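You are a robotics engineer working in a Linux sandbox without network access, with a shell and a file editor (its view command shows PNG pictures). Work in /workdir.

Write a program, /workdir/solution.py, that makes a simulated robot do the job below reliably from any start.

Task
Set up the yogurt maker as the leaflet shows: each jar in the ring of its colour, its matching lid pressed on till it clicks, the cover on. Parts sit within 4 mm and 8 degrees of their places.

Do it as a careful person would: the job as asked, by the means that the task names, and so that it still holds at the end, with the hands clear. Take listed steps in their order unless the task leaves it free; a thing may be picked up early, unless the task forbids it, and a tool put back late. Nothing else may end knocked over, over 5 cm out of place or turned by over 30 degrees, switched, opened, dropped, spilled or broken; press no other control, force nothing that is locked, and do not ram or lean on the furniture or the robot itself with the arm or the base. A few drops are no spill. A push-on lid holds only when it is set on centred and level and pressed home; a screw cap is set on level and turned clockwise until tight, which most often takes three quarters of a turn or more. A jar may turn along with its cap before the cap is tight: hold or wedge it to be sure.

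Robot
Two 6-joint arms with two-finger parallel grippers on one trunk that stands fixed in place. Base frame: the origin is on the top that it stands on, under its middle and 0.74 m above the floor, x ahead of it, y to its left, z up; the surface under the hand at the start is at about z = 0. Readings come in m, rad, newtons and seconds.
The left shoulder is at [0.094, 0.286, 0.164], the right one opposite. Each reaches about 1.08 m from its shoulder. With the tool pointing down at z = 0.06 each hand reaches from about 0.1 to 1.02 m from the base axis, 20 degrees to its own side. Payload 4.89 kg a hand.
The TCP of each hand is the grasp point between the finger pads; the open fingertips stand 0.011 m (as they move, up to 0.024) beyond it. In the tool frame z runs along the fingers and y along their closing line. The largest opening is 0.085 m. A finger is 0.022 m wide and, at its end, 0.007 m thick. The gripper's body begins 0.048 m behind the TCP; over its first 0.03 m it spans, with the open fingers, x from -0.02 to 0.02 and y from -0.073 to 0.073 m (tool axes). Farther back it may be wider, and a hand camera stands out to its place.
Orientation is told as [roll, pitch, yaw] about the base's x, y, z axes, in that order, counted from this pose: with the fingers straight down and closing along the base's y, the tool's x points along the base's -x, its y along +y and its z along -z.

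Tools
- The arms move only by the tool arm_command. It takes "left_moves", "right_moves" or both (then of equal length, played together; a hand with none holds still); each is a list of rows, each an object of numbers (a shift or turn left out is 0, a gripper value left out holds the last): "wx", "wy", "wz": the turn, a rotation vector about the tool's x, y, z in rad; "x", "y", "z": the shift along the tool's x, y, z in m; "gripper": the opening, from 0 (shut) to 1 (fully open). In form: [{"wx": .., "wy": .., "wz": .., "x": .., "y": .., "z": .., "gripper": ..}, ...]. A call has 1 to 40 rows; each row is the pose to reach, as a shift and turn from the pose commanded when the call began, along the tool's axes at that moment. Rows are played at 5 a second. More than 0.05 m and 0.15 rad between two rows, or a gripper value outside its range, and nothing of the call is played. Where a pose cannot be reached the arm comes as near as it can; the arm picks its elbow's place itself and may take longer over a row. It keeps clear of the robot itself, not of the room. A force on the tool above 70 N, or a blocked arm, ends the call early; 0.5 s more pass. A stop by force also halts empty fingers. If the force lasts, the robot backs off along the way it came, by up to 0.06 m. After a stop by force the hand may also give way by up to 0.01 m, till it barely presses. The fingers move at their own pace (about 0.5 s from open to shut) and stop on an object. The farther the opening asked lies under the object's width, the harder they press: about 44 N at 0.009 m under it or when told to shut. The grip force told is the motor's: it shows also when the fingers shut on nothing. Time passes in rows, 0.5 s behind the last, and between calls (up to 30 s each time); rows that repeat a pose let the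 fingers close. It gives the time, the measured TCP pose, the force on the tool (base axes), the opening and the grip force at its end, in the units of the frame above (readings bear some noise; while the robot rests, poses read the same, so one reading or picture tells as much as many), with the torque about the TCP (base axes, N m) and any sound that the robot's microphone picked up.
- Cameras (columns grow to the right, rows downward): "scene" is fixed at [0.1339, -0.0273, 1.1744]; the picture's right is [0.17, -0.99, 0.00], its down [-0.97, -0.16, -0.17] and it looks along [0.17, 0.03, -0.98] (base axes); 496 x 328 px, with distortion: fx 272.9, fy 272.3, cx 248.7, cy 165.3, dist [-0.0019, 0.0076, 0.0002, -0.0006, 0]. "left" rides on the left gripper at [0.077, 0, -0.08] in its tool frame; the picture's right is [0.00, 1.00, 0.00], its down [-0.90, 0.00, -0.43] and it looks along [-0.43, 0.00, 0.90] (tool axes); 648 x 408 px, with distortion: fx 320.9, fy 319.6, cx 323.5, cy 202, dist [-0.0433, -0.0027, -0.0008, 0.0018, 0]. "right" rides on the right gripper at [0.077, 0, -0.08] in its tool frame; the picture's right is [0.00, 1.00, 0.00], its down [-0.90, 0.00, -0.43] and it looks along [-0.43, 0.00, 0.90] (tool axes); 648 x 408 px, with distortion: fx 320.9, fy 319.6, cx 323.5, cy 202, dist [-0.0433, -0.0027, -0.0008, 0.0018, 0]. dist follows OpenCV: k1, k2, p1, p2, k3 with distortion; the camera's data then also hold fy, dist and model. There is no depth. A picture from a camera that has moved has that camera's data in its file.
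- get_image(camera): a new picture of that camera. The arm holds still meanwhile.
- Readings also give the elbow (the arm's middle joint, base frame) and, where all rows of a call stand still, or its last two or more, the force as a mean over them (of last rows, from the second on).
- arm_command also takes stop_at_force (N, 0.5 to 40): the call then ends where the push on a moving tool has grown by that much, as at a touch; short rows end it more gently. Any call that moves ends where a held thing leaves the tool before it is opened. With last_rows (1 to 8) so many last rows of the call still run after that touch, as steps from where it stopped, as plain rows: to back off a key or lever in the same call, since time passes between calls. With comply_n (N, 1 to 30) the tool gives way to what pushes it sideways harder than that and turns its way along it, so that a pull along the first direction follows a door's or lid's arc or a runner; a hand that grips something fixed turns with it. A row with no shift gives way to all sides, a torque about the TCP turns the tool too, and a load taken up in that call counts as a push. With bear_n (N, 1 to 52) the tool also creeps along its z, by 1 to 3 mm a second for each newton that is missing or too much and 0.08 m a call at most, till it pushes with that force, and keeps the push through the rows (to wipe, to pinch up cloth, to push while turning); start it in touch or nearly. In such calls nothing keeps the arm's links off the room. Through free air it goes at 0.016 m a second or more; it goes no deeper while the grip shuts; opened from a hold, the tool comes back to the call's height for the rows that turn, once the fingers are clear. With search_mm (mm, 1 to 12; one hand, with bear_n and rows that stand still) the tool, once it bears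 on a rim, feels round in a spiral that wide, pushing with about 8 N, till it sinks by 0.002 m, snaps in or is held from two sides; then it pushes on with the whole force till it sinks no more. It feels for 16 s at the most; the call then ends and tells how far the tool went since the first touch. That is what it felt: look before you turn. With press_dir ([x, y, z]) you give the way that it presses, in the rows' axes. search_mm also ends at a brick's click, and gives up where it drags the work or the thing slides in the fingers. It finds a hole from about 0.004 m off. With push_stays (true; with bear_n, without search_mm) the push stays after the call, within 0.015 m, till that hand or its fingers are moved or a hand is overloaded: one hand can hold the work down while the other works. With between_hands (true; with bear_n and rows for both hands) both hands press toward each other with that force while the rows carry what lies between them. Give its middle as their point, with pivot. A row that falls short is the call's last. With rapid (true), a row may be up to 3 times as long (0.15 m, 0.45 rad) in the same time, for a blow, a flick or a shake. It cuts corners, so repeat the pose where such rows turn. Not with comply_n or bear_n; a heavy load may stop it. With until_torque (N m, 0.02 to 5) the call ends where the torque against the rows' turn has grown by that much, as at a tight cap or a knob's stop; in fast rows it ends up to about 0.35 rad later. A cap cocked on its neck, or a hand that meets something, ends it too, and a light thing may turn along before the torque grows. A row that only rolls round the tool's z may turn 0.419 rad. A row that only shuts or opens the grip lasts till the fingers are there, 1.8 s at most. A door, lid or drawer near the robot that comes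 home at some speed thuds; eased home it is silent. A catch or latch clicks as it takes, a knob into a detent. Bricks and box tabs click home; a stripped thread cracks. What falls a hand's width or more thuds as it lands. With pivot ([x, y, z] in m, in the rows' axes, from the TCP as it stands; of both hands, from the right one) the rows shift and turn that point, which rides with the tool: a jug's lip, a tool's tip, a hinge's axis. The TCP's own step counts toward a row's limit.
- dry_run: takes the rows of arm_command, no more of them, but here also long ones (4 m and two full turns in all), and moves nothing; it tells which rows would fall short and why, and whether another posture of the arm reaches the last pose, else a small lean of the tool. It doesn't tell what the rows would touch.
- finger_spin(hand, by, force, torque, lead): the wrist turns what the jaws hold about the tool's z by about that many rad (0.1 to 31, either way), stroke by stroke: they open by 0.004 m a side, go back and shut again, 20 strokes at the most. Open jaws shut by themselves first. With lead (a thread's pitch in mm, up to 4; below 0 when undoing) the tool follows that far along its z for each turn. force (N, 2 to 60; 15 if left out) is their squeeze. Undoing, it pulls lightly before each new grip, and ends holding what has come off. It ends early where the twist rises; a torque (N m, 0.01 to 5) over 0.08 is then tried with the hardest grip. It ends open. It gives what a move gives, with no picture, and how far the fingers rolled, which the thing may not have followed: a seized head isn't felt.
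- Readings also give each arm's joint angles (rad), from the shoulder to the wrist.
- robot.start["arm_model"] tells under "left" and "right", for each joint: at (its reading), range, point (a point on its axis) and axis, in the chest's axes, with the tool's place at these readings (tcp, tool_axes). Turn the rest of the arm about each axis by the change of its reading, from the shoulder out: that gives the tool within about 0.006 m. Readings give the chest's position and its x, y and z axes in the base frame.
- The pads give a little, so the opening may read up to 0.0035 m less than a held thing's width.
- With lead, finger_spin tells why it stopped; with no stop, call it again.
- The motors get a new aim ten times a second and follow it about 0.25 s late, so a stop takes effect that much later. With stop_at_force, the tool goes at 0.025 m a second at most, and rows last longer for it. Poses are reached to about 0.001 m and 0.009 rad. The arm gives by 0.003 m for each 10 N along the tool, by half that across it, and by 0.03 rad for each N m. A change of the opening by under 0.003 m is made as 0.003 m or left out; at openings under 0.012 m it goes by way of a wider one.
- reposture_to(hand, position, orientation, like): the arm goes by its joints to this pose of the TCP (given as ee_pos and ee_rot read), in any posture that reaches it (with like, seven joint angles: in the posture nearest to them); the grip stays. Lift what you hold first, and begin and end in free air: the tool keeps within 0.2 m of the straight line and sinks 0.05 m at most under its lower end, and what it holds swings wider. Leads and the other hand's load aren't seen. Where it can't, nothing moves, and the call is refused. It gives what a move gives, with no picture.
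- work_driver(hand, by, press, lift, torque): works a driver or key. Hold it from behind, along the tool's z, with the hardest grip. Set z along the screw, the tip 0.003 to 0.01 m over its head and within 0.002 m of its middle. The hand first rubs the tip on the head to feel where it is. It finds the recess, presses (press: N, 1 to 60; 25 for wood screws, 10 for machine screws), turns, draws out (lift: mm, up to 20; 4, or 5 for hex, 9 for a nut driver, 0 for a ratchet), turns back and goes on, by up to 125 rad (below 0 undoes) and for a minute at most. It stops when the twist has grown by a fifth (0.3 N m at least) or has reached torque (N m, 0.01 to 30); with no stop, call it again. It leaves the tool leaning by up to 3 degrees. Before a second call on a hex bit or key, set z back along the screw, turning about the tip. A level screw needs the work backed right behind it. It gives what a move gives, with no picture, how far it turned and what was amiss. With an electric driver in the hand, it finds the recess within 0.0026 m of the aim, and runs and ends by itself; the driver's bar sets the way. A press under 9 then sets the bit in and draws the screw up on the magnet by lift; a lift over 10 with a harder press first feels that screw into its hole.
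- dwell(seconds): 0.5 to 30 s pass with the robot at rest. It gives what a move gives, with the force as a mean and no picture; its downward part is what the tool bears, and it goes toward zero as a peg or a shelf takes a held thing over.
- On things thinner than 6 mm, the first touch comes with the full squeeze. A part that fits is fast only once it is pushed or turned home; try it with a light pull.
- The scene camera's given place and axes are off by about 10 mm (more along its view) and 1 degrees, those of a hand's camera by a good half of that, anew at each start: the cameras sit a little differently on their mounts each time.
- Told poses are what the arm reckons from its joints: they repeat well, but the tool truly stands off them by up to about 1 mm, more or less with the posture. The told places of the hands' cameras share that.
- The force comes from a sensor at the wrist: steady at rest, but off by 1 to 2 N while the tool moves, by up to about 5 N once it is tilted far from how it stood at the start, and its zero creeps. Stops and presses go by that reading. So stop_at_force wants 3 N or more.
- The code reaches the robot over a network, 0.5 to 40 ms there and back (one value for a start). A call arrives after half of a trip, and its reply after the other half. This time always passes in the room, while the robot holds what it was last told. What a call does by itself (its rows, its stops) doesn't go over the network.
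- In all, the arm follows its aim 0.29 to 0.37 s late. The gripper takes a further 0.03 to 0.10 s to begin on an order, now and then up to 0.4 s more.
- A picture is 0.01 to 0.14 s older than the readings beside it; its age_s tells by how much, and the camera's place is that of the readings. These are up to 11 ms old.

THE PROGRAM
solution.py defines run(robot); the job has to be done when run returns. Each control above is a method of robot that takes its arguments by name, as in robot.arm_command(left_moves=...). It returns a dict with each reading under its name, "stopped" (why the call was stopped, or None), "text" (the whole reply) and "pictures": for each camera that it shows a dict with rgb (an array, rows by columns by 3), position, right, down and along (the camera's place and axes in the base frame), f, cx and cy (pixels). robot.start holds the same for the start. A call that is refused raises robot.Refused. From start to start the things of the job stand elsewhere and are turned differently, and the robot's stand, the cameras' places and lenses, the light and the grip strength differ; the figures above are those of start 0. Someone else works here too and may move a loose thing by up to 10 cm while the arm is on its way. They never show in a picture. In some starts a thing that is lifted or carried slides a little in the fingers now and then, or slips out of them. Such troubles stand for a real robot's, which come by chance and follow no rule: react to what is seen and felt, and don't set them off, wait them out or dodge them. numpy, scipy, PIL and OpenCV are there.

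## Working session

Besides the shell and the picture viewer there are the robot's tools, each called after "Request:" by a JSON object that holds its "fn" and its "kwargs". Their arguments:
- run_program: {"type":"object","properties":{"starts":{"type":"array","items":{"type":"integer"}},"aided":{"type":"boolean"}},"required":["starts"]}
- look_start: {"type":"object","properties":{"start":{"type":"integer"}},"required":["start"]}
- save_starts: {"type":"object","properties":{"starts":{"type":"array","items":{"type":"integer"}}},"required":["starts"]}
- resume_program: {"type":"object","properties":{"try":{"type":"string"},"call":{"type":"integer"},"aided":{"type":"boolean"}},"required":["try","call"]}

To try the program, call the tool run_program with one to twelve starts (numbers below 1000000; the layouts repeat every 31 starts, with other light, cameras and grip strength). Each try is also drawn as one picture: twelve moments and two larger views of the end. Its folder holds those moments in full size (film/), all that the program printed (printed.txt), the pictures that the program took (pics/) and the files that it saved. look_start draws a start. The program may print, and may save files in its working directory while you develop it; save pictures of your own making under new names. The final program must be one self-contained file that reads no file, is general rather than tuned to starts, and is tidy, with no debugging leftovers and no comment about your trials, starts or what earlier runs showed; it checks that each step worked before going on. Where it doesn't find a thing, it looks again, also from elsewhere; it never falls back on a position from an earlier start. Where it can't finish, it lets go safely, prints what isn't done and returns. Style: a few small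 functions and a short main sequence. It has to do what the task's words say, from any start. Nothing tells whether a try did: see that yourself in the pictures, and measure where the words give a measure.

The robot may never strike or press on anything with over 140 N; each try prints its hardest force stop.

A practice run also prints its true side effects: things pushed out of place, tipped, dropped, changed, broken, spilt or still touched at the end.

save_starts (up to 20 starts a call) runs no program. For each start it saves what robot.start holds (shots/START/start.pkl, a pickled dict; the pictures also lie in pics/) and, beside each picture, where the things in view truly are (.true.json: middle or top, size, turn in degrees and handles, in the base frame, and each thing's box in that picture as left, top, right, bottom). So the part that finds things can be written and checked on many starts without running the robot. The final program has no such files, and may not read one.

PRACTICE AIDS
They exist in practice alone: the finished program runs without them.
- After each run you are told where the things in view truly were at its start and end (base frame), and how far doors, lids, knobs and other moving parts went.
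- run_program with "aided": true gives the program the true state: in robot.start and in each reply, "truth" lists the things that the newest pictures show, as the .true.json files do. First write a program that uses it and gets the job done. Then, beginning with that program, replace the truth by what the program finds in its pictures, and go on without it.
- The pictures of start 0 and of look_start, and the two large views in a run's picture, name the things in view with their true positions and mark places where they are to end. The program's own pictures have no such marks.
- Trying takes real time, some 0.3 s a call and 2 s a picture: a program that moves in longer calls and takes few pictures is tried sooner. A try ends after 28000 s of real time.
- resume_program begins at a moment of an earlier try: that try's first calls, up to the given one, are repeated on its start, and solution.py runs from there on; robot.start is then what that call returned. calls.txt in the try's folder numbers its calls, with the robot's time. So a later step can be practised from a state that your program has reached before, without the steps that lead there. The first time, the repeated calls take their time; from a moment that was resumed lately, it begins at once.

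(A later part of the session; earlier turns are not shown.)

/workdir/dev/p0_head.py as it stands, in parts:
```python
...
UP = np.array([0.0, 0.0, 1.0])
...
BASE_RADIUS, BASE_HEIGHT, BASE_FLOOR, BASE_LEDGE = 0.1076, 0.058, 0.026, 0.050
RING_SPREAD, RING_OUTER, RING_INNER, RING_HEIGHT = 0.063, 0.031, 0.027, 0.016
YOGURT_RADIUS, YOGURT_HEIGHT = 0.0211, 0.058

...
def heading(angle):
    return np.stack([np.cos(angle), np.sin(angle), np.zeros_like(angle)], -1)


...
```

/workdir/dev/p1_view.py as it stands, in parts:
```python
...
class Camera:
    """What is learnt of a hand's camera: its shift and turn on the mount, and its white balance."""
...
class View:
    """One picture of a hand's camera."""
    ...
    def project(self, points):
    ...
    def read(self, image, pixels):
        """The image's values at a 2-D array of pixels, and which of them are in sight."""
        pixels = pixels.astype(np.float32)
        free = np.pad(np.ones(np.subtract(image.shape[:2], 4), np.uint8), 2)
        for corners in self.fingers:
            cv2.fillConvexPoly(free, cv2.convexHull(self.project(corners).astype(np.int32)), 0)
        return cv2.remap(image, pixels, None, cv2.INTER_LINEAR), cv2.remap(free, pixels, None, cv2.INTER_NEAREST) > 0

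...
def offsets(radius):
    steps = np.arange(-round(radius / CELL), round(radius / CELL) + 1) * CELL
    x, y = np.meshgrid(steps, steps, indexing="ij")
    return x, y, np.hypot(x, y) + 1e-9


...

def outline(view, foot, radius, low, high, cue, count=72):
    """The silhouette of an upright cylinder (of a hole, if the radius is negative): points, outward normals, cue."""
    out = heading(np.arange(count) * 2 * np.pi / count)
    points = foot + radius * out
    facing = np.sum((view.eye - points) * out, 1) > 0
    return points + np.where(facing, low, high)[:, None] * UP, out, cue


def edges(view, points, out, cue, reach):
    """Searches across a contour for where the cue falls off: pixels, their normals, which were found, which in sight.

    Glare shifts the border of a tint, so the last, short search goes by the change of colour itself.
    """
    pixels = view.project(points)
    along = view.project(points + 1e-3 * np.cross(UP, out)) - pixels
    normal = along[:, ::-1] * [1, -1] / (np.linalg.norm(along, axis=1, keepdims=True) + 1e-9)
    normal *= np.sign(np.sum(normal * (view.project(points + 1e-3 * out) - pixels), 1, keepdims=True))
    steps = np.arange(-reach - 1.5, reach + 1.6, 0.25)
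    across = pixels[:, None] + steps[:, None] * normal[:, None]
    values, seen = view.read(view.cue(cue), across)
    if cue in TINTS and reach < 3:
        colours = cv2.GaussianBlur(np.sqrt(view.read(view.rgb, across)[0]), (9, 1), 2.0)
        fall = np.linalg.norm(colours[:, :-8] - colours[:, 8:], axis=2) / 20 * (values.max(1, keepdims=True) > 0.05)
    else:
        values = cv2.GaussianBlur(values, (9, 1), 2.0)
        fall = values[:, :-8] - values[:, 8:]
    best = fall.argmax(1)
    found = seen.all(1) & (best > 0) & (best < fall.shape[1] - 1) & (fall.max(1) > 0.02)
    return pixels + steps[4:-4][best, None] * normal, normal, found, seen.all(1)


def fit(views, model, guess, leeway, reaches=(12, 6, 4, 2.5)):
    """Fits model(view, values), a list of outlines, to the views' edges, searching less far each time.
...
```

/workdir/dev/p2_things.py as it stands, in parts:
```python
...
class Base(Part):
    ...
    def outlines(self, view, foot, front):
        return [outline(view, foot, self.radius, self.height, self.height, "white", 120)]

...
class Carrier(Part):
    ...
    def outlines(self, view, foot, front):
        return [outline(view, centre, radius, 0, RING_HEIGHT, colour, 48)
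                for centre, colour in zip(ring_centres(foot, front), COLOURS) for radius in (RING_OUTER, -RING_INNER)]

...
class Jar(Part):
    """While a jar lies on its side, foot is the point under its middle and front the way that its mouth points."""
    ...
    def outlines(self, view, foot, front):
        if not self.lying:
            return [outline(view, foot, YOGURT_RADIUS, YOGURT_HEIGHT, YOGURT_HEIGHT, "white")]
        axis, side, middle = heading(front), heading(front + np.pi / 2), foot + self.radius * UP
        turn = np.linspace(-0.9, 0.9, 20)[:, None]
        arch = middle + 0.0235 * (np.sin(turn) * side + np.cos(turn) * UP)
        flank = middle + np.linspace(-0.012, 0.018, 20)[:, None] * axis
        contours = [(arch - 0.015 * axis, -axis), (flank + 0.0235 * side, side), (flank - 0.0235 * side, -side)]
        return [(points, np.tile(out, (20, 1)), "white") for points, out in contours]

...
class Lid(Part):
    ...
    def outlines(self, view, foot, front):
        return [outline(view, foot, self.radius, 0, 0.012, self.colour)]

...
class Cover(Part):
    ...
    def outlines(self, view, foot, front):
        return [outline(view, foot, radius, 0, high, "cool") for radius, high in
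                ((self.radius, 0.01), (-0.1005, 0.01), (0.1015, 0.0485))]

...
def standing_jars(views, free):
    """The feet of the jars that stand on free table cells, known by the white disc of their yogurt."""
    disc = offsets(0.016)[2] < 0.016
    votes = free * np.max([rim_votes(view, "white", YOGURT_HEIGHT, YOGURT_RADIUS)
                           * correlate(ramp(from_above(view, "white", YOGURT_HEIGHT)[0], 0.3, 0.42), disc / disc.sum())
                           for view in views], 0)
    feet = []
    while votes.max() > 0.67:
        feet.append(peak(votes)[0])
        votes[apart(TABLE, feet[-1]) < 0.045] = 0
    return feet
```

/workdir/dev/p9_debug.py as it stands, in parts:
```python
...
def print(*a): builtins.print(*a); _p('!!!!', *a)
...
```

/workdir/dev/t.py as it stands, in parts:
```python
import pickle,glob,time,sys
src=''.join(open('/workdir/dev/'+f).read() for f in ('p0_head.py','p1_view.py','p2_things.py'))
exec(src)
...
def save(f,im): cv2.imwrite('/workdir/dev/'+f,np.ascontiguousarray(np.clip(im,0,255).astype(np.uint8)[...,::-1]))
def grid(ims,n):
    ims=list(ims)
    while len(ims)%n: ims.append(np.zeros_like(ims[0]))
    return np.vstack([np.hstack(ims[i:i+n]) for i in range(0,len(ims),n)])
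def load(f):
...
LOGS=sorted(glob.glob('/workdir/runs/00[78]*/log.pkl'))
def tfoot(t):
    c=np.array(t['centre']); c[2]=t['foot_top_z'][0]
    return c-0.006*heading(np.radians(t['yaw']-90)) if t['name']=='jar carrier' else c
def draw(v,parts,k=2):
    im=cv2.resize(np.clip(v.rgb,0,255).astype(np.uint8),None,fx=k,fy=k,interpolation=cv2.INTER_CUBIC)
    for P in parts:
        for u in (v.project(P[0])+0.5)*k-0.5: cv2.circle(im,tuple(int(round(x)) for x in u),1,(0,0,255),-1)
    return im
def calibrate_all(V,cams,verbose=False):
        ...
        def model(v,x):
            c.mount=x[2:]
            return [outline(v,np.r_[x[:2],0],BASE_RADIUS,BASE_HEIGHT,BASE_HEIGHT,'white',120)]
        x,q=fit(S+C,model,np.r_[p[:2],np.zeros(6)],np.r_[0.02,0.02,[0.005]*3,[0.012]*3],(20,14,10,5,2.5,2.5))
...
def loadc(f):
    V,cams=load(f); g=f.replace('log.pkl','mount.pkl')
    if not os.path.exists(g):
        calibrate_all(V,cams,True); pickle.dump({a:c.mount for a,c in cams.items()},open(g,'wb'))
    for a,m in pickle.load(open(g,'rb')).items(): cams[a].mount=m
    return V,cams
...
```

```bash
cd /workdir; ls runs | tail -4; grep -n -B3 -A6 '!!!!' runs/009_start0/log.txt | cut -c1-200 | head -50; echo ......; grep -n -B12 -A14 '!!!!' runs/009_start11/log.txt | cut -c1-220
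```

```text
008_start3
008_start6
009_start0
009_start11
111-  PIC 20 pick_up<install<install_all<run<run
112-   located red jar=[332 214] yellow jar=[200 366] green jar=[ 94 174] orange jar=[148  44] red lid=[ 274 -150] purple lid=[ 170 -274] yellow lid=[ 228 -370] green lid=[ 284 -262] orange lid=[146 -
113-   measure (yellow jar [0.2   0.366 0.   ] 0.0) -> ([0.2016 0.3622 0.    ] 0.0 0.4167)
114:!!!! yellow jar: it is not where it was
115-136.8 r grip<let_go<put_back<install_all [ 0.202   0.3605  0.116   1.963  -0.002 ] F [0.5, 0.5, 0.3] op 0.08 
116-138.1 r let_go<put_back<install_all [ 0.2018  0.3607  0.1753  1.963  -0.002 ] F [0.7, -0.5, -0.5] op 0.08 
117-139.2 r grip<let_go<put_back<install_all [ 0.2018  0.3607  0.1753  1.963  -0.002 ] F [0.8, -0.1, -0.2] op 0.0853 
118-141.9 r travel<views_from<view_over<<lambda> [ 0.2354  0.3486  0.255  -0.394   0.442 ] F [0.0, 0.7, -1.7] op 0.0853 
119-  PIC 21 views_from<view_over<search<install
120-   located red jar=[330 214] yellow jar=None green jar=[ 96 174] orange jar=[148  44] red lid=[ 274 -150] purple lid=[ 170 -274] yellow lid=[ 228 -370] green lid=[ 284 -262] orange lid=[146 -56] c
--
129-  PIC 23 pick_up<install<install_all<run<run
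130-   located red jar=[330 214] yellow jar=[200 366] green jar=[ 94 176] orange jar=[148  44] red lid=[ 274 -150] purple lid=[ 170 -274] yellow lid=[ 228 -370] green lid=[ 284 -262] orange lid=[146 -
131-   measure (yellow jar [0.2   0.366 0.   ] 0.0) -> ([0.2015 0.3623 0.    ] 0.0 0.3889)
132:!!!! yellow jar: it is not where it was
133-150.6 r grip<let_go<put_back<install_all [0.2018 0.3616 0.1164 1.962  0.    ] F [0.5, 0.0, 0.1] op 0.08 
134-151.9 r let_go<put_back<install_all [0.202  0.3616 0.1753 1.962  0.002 ] F [0.1, 0.0, -0.7] op 0.08 
135-153.0 r grip<let_go<put_back<install_all [0.2019 0.3616 0.1751 1.961  0.    ] F [0.6, -0.5, -0.7] op 0.0853 
136-155.7 r travel<views_from<view_over<<lambda> [ 0.2342  0.3491  0.255  -0.393   0.436 ] F [-1.2, 0.5, -1.7] op 0.0853 
137-  PIC 24 views_from<view_over<search<install
138-   located red jar=[330 214] yellow jar=None green jar=[ 94 174] orange jar=[148  44] red lid=[ 274 -150] purple lid=[ 170 -274] yellow lid=[ 228 -370] green lid=[ 284 -262] orange lid=[146 -56] c
--
147-  PIC 26 pick_up<install<install_all<run<run
148-   located red jar=[330 214] yellow jar=[200 366] green jar=[ 94 176] orange jar=[148  44] red lid=[ 274 -150] purple lid=[ 170 -274] yellow lid=[ 228 -370] green lid=[ 284 -262] orange lid=[146 -
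149-   measure (yellow jar [0.2   0.366 0.   ] 0.0) -> ([0.2016 0.3623 0.    ] 0.0 0.4167)
150:!!!! yellow jar: it is not where it was
151-164.3 r grip<let_go<put_back<install_all [ 0.2021  0.3622  0.1165  1.967  -0.001 ] F [0.4, 0.1, 0.1] op 0.08 
152-165.6 r let_go<put_back<install_all [ 0.2028  0.3624  0.1743  1.967  -0.004 ] F [0.8, -0.1, -0.6] op 0.08 
153-166.7 r grip<let_go<put_back<install_all [ 0.2028  0.3624  0.1743  1.967  -0.004 ] F [0.5, 0.1, -0.6] op 0.0853 
154-   plan_grasp (red jar) -> (right [0.33   0.214  0.045  0.7854 0.    ] 0.068)
155-168.8 r travel<go_above<pick_up<install [ 0.3296  0.2138  0.1608  0.789  -0.003 ] F [-0.6, 0.1, -0.3] op 0.0679 
156-170.1 r travel<go_above<pick_up [0.3299 0.2139 0.116  0.782  0.004 ] F [0.4, -0.2, -0.6] op 0.0679 
--
247-  PIC 38 pick_up<install<install_all<run<run
248-   located yellow jar=[200 366] red lid=[ 274 -150] purple lid=[ 170 -274] yellow lid=[ 228 -370] green lid=[ 284 -262] orange lid=[146 -56] cover=[ 488 -280] label 178.5
249-   measure (yellow jar [0.2   0.366 0.   ] 0.0) -> ([0.2015 0.3627 0.    ] 0.0 0.4167)
250:!!!! yellow jar: it is not where it was
251-261.4 r grip<let_go<put_back<install_all [0.202  0.3599 0.1164 1.97   0.002 ] F [0.4, 0.3, 0.4] op 0.0803 
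252-262.6 r let_go<put_back<install_all [0.2018 0.3597 0.1749 1.97   0.004 ] F [0.5, -0.4, -0.7] op 0.0803 
253-263.8 r grip<let_go<put_back<install_all [0.2019 0.3597 0.1748 1.97   0.002 ] F [0.5, -0.4, -0.4] op 0.0853 
254-266.6 r travel<views_from<view_over<<lambda> [ 0.2341  0.3487  0.2548 -0.394   0.447 ] F [-1.0, 1.0, -1.4] op 0.0853 
255-  PIC 39 views_from<view_over<search<install
256-   located yellow jar=None red lid=[ 274 -150] purple lid=[ 170 -274] yellow lid=[ 228 -370] green lid=[ 284 -262] orange lid=[146 -56] cover=[ 488 -280] label 178.5
--
265-  PIC 41 pick_up<install<install_all<run<run
266-   located yellow jar=[200 366] red lid=[ 274 -150] purple lid=[ 170 -274] yellow lid=[ 228 -370] green lid=[ 284 -262] orange lid=[146 -56] cover=[ 488 -280] label 178.5
267-   measure (yellow jar [0.2   0.366 0.   ] 0.0) -> ([0.2017 0.3625 0.    ] 0.0 0.4306)
268:!!!! yellow jar: it is not where it was
269-275.5 r grip<let_go<put_back<install_all [ 0.2025  0.362   0.116   1.964  -0.005 ] F [0.3, -0.3, -0.4] op 0.0803 
270-276.8 r let_go<put_back<install_all [ 0.2022  0.362   0.1748  1.964  -0.005 ] F [0.6, -0.3, -0.6] op 0.0803 
......
158-168.8 l travel<go_above<pick_up [ 0.3243  0.094   0.117  -0.393  -0.002 ] F [-0.3, -0.3, 0.5] op 0.0684 
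159-   can_reach (left [ 0.324   0.094   0.045  -0.3927  0.    ]) -> True
160-  PIC 26 pick_up<install<install_all<run<run
161-   located red jar=[150 -36] green jar=[324  94] red lid=[  74 -132] purple lid=[ 188 -394] yellow lid=[ 218 -218] green lid=[ 326 -308] orange lid=[ 188 -122] cover=[ 552 -404] label 69.5
162-   measure (green jar [0.324 0.094 0.   ] 0.0) -> ([0.3232 0.0951 0.    ] 0.0 0.8194)
163-170.1 l take<pick_up<install [ 0.323   0.0955  0.1169 -0.393  -0.002 ] F [-0.5, 0.3, 0.4] op 0.0684 
164-173.9 l take<pick_up<install [ 0.3237  0.0952  0.0448 -0.393  -0.002 ] F [-0.7, 2.1, 0.3] op 0.0684 
165-174.9 l settle<take<pick_up [ 0.3225  0.095   0.045  -0.393   0.007 ] F [-0.9, 0.7, 0.1] op 0.0684 
166-175.9 l settle<take<pick_up [ 0.3232  0.0959  0.0449 -0.391  -0.002 ] F [-0.4, 1.1, 0.1] op 0.0684 
167-177.5 l grip<take<pick_up<install [ 0.3232  0.0952  0.0453 -0.393  -0.005 ] F [-1.3, 0.9, -0.1] op 0.0516 
168-179.0 l carry<take<pick_up [ 0.3231  0.0948  0.1699 -0.392   0.002 ] F [-1.1, 1.2, -0.1] op 0.0 {'stopped in row 6 (left hand)': 'the held thing left the tool; the commanded pose is now the measured o', 'stopped': 's
169-180.0 l grip<carry<take<pick_up [ 0.3231  0.0948  0.1698 -0.393   0.005 ] F [-1.0, 0.8, -0.2] op 0.0 
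170:!!!! green jar: it slipped out of the fingers
171-181.0 l grip<let_go<put_back<install_all [ 0.3231  0.0948  0.1697 -0.393   0.005 ] F [-1.2, 1.0, -0.2] op 0.012 
172-182.2 l let_go<put_back<install_all [ 0.3232  0.095   0.2102 -0.393   0.004 ] F [-0.3, 0.5, -0.1] op 0.012 
173-183.2 l grip<let_go<put_back<install_all [ 0.3233  0.0953  0.21   -0.391   0.002 ] F [-1.2, 0.8, 0.4] op 0.0852 
174-184.5 l travel<views_from<view_over<<lambda> [ 0.3558  0.0815  0.2549 -0.393   0.438 ] F [0.1, 1.0, -0.5] op 0.0852 
175-  PIC 27 views_from<view_over<search<install
176-   located red jar=[150 -36] green jar=None red lid=[  74 -132] purple lid=[ 188 -394] yellow lid=[ 218 -222] green lid=[ 326 -308] orange lid=[ 188 -122] cover=[ 552 -404] label 69.5
177-   spot_lying (green jar) -> ([0.244 0.128 0.   ] 2.7925 0.8772)
178-187.2 l travel<views_from<view_over<stand_up [ 0.2689  0.103   0.1595 -0.786   0.443 ] F [0.0, 0.3, 0.3] op 0.0852 
179-188.2 l travel<views_from<view_over [ 0.2693  0.1029  0.1453 -0.786   0.441 ] F [-0.3, 0.6, 0.3] op 0.0852 
180-  PIC 28 views_from<view_over<stand_up<install<install_all
181-   spot_lying (green jar) -> ([0.244 0.126 0.   ] 2.7925 0.9827)
182-   measure (green jar [0.244 0.126 0.   ] 2.7925) -> ([0.2428 0.1256 0.    ] 2.8462 0.9333)
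183-190.3 l travel<park<use [ 0.2693  0.1025  0.1596 -0.786   0.441 ] F [-0.4, 0.1, -0.3] op 0.0852 
184-192.5 l travel<park<use<go_above [ 0.258   0.2851  0.6207  0.     -0.005 ] F [-1.1, 0.0, 0.4] op 0.0852 
--
233-   measure (base [ 0.4136 -0.0913 -0.    ] 0.0) -> ([ 0.4127 -0.0916 -0.    ] 0.0 0.7634)
234-   measure (carrier [ 0.4127 -0.0916  0.026 ] 1.2328) -> ([ 0.4132 -0.0914  0.026 ] 1.2297 0.3405)
235-   measure_held (right green jar [0.    0.    0.045] 1.6681) -> ([0.    0.    0.045] 1.6681)
236-258.2 r carry<insert<install [ 0.4309 -0.1515  0.0991  1.867   0.    ] F [0.1, -0.1, -0.8] op 0.0516 
237-261.2 r feel_down<insert<install [ 0.431  -0.1512  0.0707  1.867   0.    ] F [-0.3, -0.6, -1.2] op 0.0516 {'stopped in row 12 (right hand)': 'the force on the tool changed by as much as was asked; the commanded p', '
238-262.2 r grip<let_go<install<install_all [ 0.431  -0.1512  0.0707  1.867  -0.004 ] F [0.5, -0.5, 0.4] op 0.064 
239-263.6 r let_go<install<install_all [ 0.4303 -0.1515  0.175   1.867  -0.004 ] F [-0.3, -0.3, 0.5] op 0.064 
240-264.6 r grip<let_go<install<install_all [ 0.4303 -0.1515  0.1749  1.867  -0.004 ] F [0.1, -0.4, 0.1] op 0.0852 
241-  PIC 36 check_seated<install<install_all<run<run
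242-   measure (base [ 0.4127 -0.0916 -0.    ] 0.0) -> ([ 0.4129 -0.0919 -0.    ] 0.0 0.8081)
243-   measure (carrier [ 0.4129 -0.0919  0.026 ] 1.2297) -> ([ 0.4135 -0.0916  0.026 ] 1.2317 0.3458)
244-   measure (green jar [ 0.4315 -0.152   0.026 ] 1.213 0.0) -> ([ 0.4311 -0.1519  0.026 ] 1.213 0.3889)
245:!!!! green jar: it is not seen in its seat
246-   plan_grasp (green jar) -> (right [ 0.4311 -0.1518  0.0726 -1.1781  0.15  ] 0.068)
247-267.4 r travel<go_above<pick_up<install [ 0.4184 -0.1625  0.1634 -0.627   0.126 ] F [-0.3, -0.5, 0.5] op 0.0679 
248-268.8 r travel<go_above<pick_up<install [ 0.4312 -0.1514  0.1598 -1.169   0.15  ] F [-0.3, -0.6, 0.3] op 0.0679 
249-269.8 r travel<go_above<pick_up [ 0.4307 -0.1519  0.1416 -1.18    0.148 ] F [-0.2, -0.1, 0.8] op 0.0679 
250-   can_reach (right [ 0.4311 -0.1518  0.0726 -1.1781  0.15  ]) -> True
251-  PIC 37 pick_up<install<install_all<run<run
252-   measure (green jar [ 0.4311 -0.1518  0.026 ] 3.5378) -> ([ 0.4318 -0.1525  0.026 ] 3.5378 0.7778)
253-270.8 r take<pick_up<install [ 0.432  -0.1523  0.1415 -1.178   0.15  ] F [-0.5, -0.3, 0.5] op 0.0679 
254-274.5 r take<pick_up<install [ 0.432  -0.1527  0.0728 -1.178   0.15  ] F [0.0, -0.2, 0.6] op 0.0679 
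255-276.1 r grip<take<pick_up<install [ 0.4321 -0.1527  0.0728 -1.18    0.148 ] F [-0.5, 0.1, 0.3] op 0.052 
256-277.7 r carry<take<pick_up [ 0.4312 -0.1527  0.1722 -1.18    0.148 ] F [0.1, -0.1, -2.0] op 0.052 
257-278.9 r carry<insert<install [ 0.4388 -0.1759  0.171  -1.27    0.15  ] F [0.3, 0.3, -1.9] op 0.052 
258-  PIC 38 insert<install<install_all<run<run
259-   measure (base [ 0.4129 -0.0919 -0.    ] 0.0) -> ([ 0.4129 -0.0918 -0.    ] 0.0 0.8714)
--
466-   measure_held (right cover [0.    0.    0.092] 0.3927) -> ([-0.0007  0.0011  0.0922] 0.3927)
467-485.3 r carry<insert<install [ 0.4137 -0.0923  0.1625  0.393   0.009 ] F [0.4, -0.3, -0.7] op 0.0316 
468-486.3 r settle<insert<install [ 0.4122 -0.092   0.1632  0.393   0.009 ] F [0.6, -0.8, -1.3] op 0.0316 
469-487.4 r settle<insert<install [ 0.4136 -0.0924  0.1636  0.393   0.    ] F [0.5, -0.5, -1.4] op 0.0316 
470-489.9 r feel_down<insert<install [ 0.4136 -0.0921  0.1422  0.393  -0.004 ] F [0.5, -0.1, 0.0] op 0.0316 {'stopped in row 10 (right hand)': 'the force on the tool changed by as much as was asked; the commanded p', 'st
471-490.9 r grip<let_go<install<install_all [ 0.4129 -0.0927  0.1419  0.393  -0.002 ] F [0.6, -0.9, 0.0] op 0.0432 
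472-492.1 r let_go<install<install_all [ 0.4134 -0.0935  0.1823  0.393   0.    ] F [0.5, -0.7, 0.1] op 0.0432 
473-493.8 r grip<let_go<install<install_all [ 0.4133 -0.0934  0.1822  0.393  -0.002 ] F [0.2, -0.4, 0.0] op 0.0852 
474-  PIC 60 check_seated<install<install_all<run<run
475-   measure (base [ 0.4131 -0.0912 -0.    ] 0.0) -> ([ 0.4131 -0.0913 -0.    ] 0.0 0.7228)
476-   measure (carrier [ 0.4131 -0.0913  0.026 ] 1.2356) -> ([ 0.4102 -0.0932  0.026 ] 1.1986 0.0125)
477-   measure (cover [ 0.4131 -0.0913  0.05  ] 1.213 0.005) -> ([ 0.4135 -0.0914  0.0502] 1.213 0.511)
478:!!!! The yogurt maker is set up.
479-496.1 r travel<park<run<run [ 0.2598 -0.2843  0.6199  0.     -0.004 ] F [0.7, -0.2, -0.5] op 0.0852 
480-498.4 r travel<park<run<run [-0.1233 -0.2652  0.6224  1.848   0.004 ] F [0.7, -0.5, -0.2] op 0.0852 
```

```bash
cd /workdir/dev; cat >> t.py <<'E'
def loadrun(name):
    L=pickle.load(open(f'/workdir/runs/{name}/log.pkl','rb'))['log']; V=[]
    for l in L:
        c=Camera(); c.__dict__.update(l['cam']); v=View(c,l['pic'],l['point'],l['axes'],l['opening']); v.l=l; v.tag=l['tag']; V.append(v)
    return V
def crop(v,parts,p,k=3,n=480,marks=True):
    im=draw(v,parts if marks else [],k); u=v.project(np.array(p,float)); x0=int(np.clip(u[0]*k-n/2,0,648*k-n)); y0=int(np.clip(u[1]*k-n/2,0,408*k-n)); return im[y0:y0+n,x0:x0+n]
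E
cat > t9.py <<'E'
from t import *
ims=[]; j=Jar('red')
for run,i,p in (('009_start0',20,[0.2016,0.3622,0]),('009_start11',36,[0.4311,-0.1519,0.026]),('009_start11',35,None),('009_start11',38,None)):
    v=loadrun(run)[i]
    p=np.array(p) if p else v.l['point']-0.045*UP
    ims.append(crop(v,j.outlines(v,p,0),p+0.05*UP))
    ims.append(crop(v,j.outlines(v,p,0),p+0.05*UP,marks=False))
save('a.png',grid(ims,4))
E
python3 t9.py; grep -h 'measure_held' ../runs/009*/log.txt | cut -c17-120
```

```text
(left carrier [0.    0.    0.078] -0.4022) -> ([-0.0012  0.0007  0.0761] -0.4579)
(left purple jar [0.    0.    0.045] -0.3927) -> ([-0.0053 -0.0007  0.0485] -0.3927)
(right red jar [0.    0.    0.045] -0.7854) -> ([0.0011 0.0005 0.0449] -0.7854)
(right green jar [0.    0.    0.045] -1.1781) -> ([0.    0.    0.045] -1.1781)
(right orange jar [0.    0.    0.045] -1.1781) -> ([-0.004  -0.0006  0.0478] -1.1781)
(left carrier [0.    0.    0.078] 0.1202) -> ([ 0.0006 -0.0005  0.0792] 0.1591)
(left purple jar [0.    0.    0.045] 0.0) -> ([0.0022 0.0005 0.0436] 0.0)
(left yellow jar [0.    0.    0.045] 0.3927) -> ([-0.0002  0.0001  0.0443] 0.3927)
(left orange jar [0.    0.    0.045] 0.7854) -> ([-0.0025  0.0004  0.0477] 0.7854)
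(right green jar [0.    0.    0.045] 1.6681) -> ([0.    0.    0.045] 1.6681)
(right green jar [-0.007   0.      0.0461] 4.7159) -> ([-0.0066 -0.0003  0.0462] 4.7159)
(right red jar [0.    0.    0.045] -1.1781) -> ([0.    0.    0.045] -1.1781)
(left purple lid [0.0035 0.     0.0234] 2.3562) -> ([0.0019 0.0006 0.0245] 2.3562)
(left green lid [0.    0.    0.022] 1.1781) -> ([0.0006 0.0011 0.0192] 1.1781)
(left yellow lid [0.    0.    0.022] 1.1781) -> ([-0.0011 -0.      0.023 ] 1.1781)
(left red lid [0.    0.    0.022] 1.9635) -> ([-0.0003  0.0007  0.022 ] 1.9635)
(left orange lid [0.    0.    0.022] 1.1781) -> ([-0.0005  0.      0.0229] 1.1781)
(right cover [0.    0.    0.092] 0.3927) -> ([-0.0007  0.0011  0.0922] 0.3927)
```

View /workdir/dev/a.png

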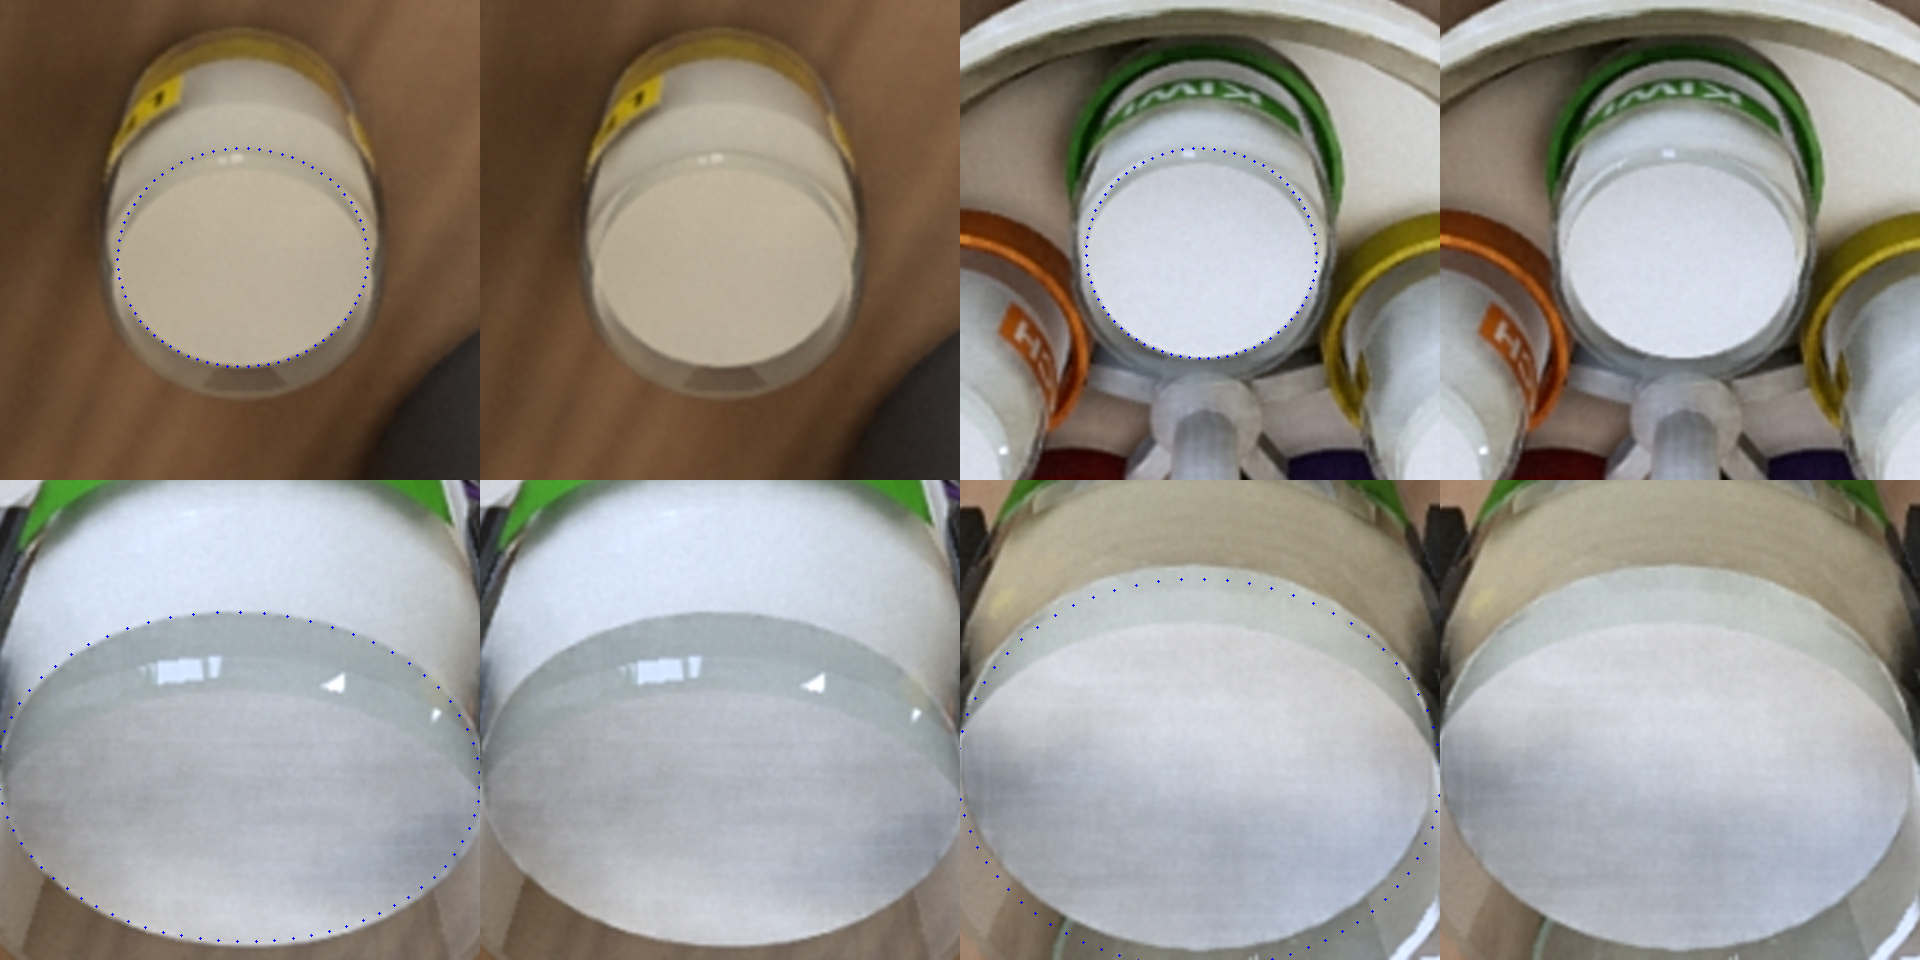

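```bash
cd /workdir/dev; python3 - <<'E'
s=open('p1_view.py').read()
a=s.index("def outline("); b=s.index("def edges(")
s=s[:a]+'''def outline(view, foot, profile, cue, count=72):
    """The silhouette of an upright round body: points, outward normals and the cue that falls off there.

    profile lists the radius and height of its edges; those of a hole have negative radii.
    """
    out = heading(np.arange(count) * 2 * np.pi / count)
    profile, eye = np.array(profile), view.eye - foot
    outermost = profile[np.argmax((profile[:, :1] - out @ eye) / (eye[2] - profile[:, 1:]), 0)]
    return foot + outermost[:, :1] * out + outermost[:, 1:] * UP, out, cue


'''+s[b:]
open('p1_view.py','w').write(s)
s=open('p2_things.py').read()
s=s.replace('outline(view, foot, self.radius, self.height, self.height, "white", 120)','outline(view, foot, [(self.radius, self.height)], "white", 120)')
s=s.replace('outline(view, centre, radius, 0, RING_HEIGHT, colour, 48)','outline(view, centre, [(radius, 0), (radius, RING_HEIGHT)], colour, 48)')
s=s.replace('outline(view, foot, YOGURT_RADIUS, YOGURT_HEIGHT, YOGURT_HEIGHT, "white")','outline(view, foot, YOGURT, "white")')
s=s.replace('outline(view, foot, self.radius, 0, 0.012, self.colour)','outline(view, foot, [(self.radius, 0), (self.radius, 0.012)], self.colour)')
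s=s.replace('outline(view, foot, radius, 0, high, "cool")','outline(view, foot, [(radius, 0), (radius, high)], "cool")')
s=s.replace('''    disc = offsets(0.016)[2] < 0.016
''','''    disc, (radius, z) = offsets(0.016)[2] < 0.016, YOGURT[-1]
''').replace('"white", YOGURT_HEIGHT, YOGURT_RADIUS)','"white", z, radius)').replace('"white", YOGURT_HEIGHT)','"white", z)')
open('p2_things.py','w').write(s)
s=open('p0_head.py').read()
s=s.replace("YOGURT_RADIUS, YOGURT_HEIGHT = 0.0211, 0.058","YOGURT = [(0.0235, 0.018), (0.0235, 0.052), (0.0211, 0.058)]  # radius and height of the edges of a jar's white filling")
open('p0_head.py','w').write(s)
s=open('t.py').read()
s=s.replace("outline(v,np.r_[x[:2],0],BASE_RADIUS,BASE_HEIGHT,BASE_HEIGHT,'white',120)","outline(v,np.r_[x[:2],0],[(BASE_RADIUS,BASE_HEIGHT)],'white',120)")
open('t.py','w').write(s)
E
cat > t2.py <<'E'
from t import *
import collections
R=collections.defaultdict(list); ims=[]
for f in LOGS:
    V,cams=loadc(f)
    for v in V:
        if v.tag not in('hover','over','done','held table') or v.name not in v.T or 'yogurt' not in v.name: continue
        t=v.T[v.name]; p=tfoot(t); p[2]=t['centre'][2]-t['size'][2]/2
        if v.tag in('hover','held table'): p[2]=0
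        m=lambda v,x:[outline(v,np.r_[x[:2],p[2]],[(x[2],x[3]),(x[2],x[4]),(0.0211,0.058)],'white')]; g=[0.0235,0.018,0.052]
        x,q=fit([v],m,np.r_[p[:2],g],np.r_[0.01,0.01,[0.003]*len(g)],(8,4,2.5))
        d=v.l['axes'].T@np.r_[x[:2]-p[:2],0]
        R[v.tag].append(np.r_[d[:2]*1000,x[2:]*1000,q])
        if v.tag in('hover','over','done') and np.random.rand()<0.1: ims.append(crop(v,m(v,x),p+0.04*UP,2 if v.tag=='over' else 3))
for k,r in sorted(R.items()):
    r=np.array(r); print(k,len(r),'med',np.median(r,0),'sd',r.std(0),'minq %.2f'%r[:,-1].min())
save('a.png',grid(ims[:8],4))
E
python3 t2.py
```

```text
done 28 med [-0.52  0.35 26.17 10.32 44.31  0.78] sd [0.6  0.59 0.27 1.56 1.19 0.04] minq 0.72
held table 30 med [-1.03  0.58 23.99 18.33 52.    0.88] sd [0.72 0.66 0.23 0.58 0.74 0.08] minq 0.54
hover 30 med [-0.57  0.58 23.62 18.3  51.66  0.83] sd [0.68 0.66 0.41 3.3  1.11 0.05] minq 0.62
over 28 med [-0.33  0.52 24.   18.69 52.    0.82] sd [0.84 0.6  0.82 1.85 1.   0.09] minq 0.52
```

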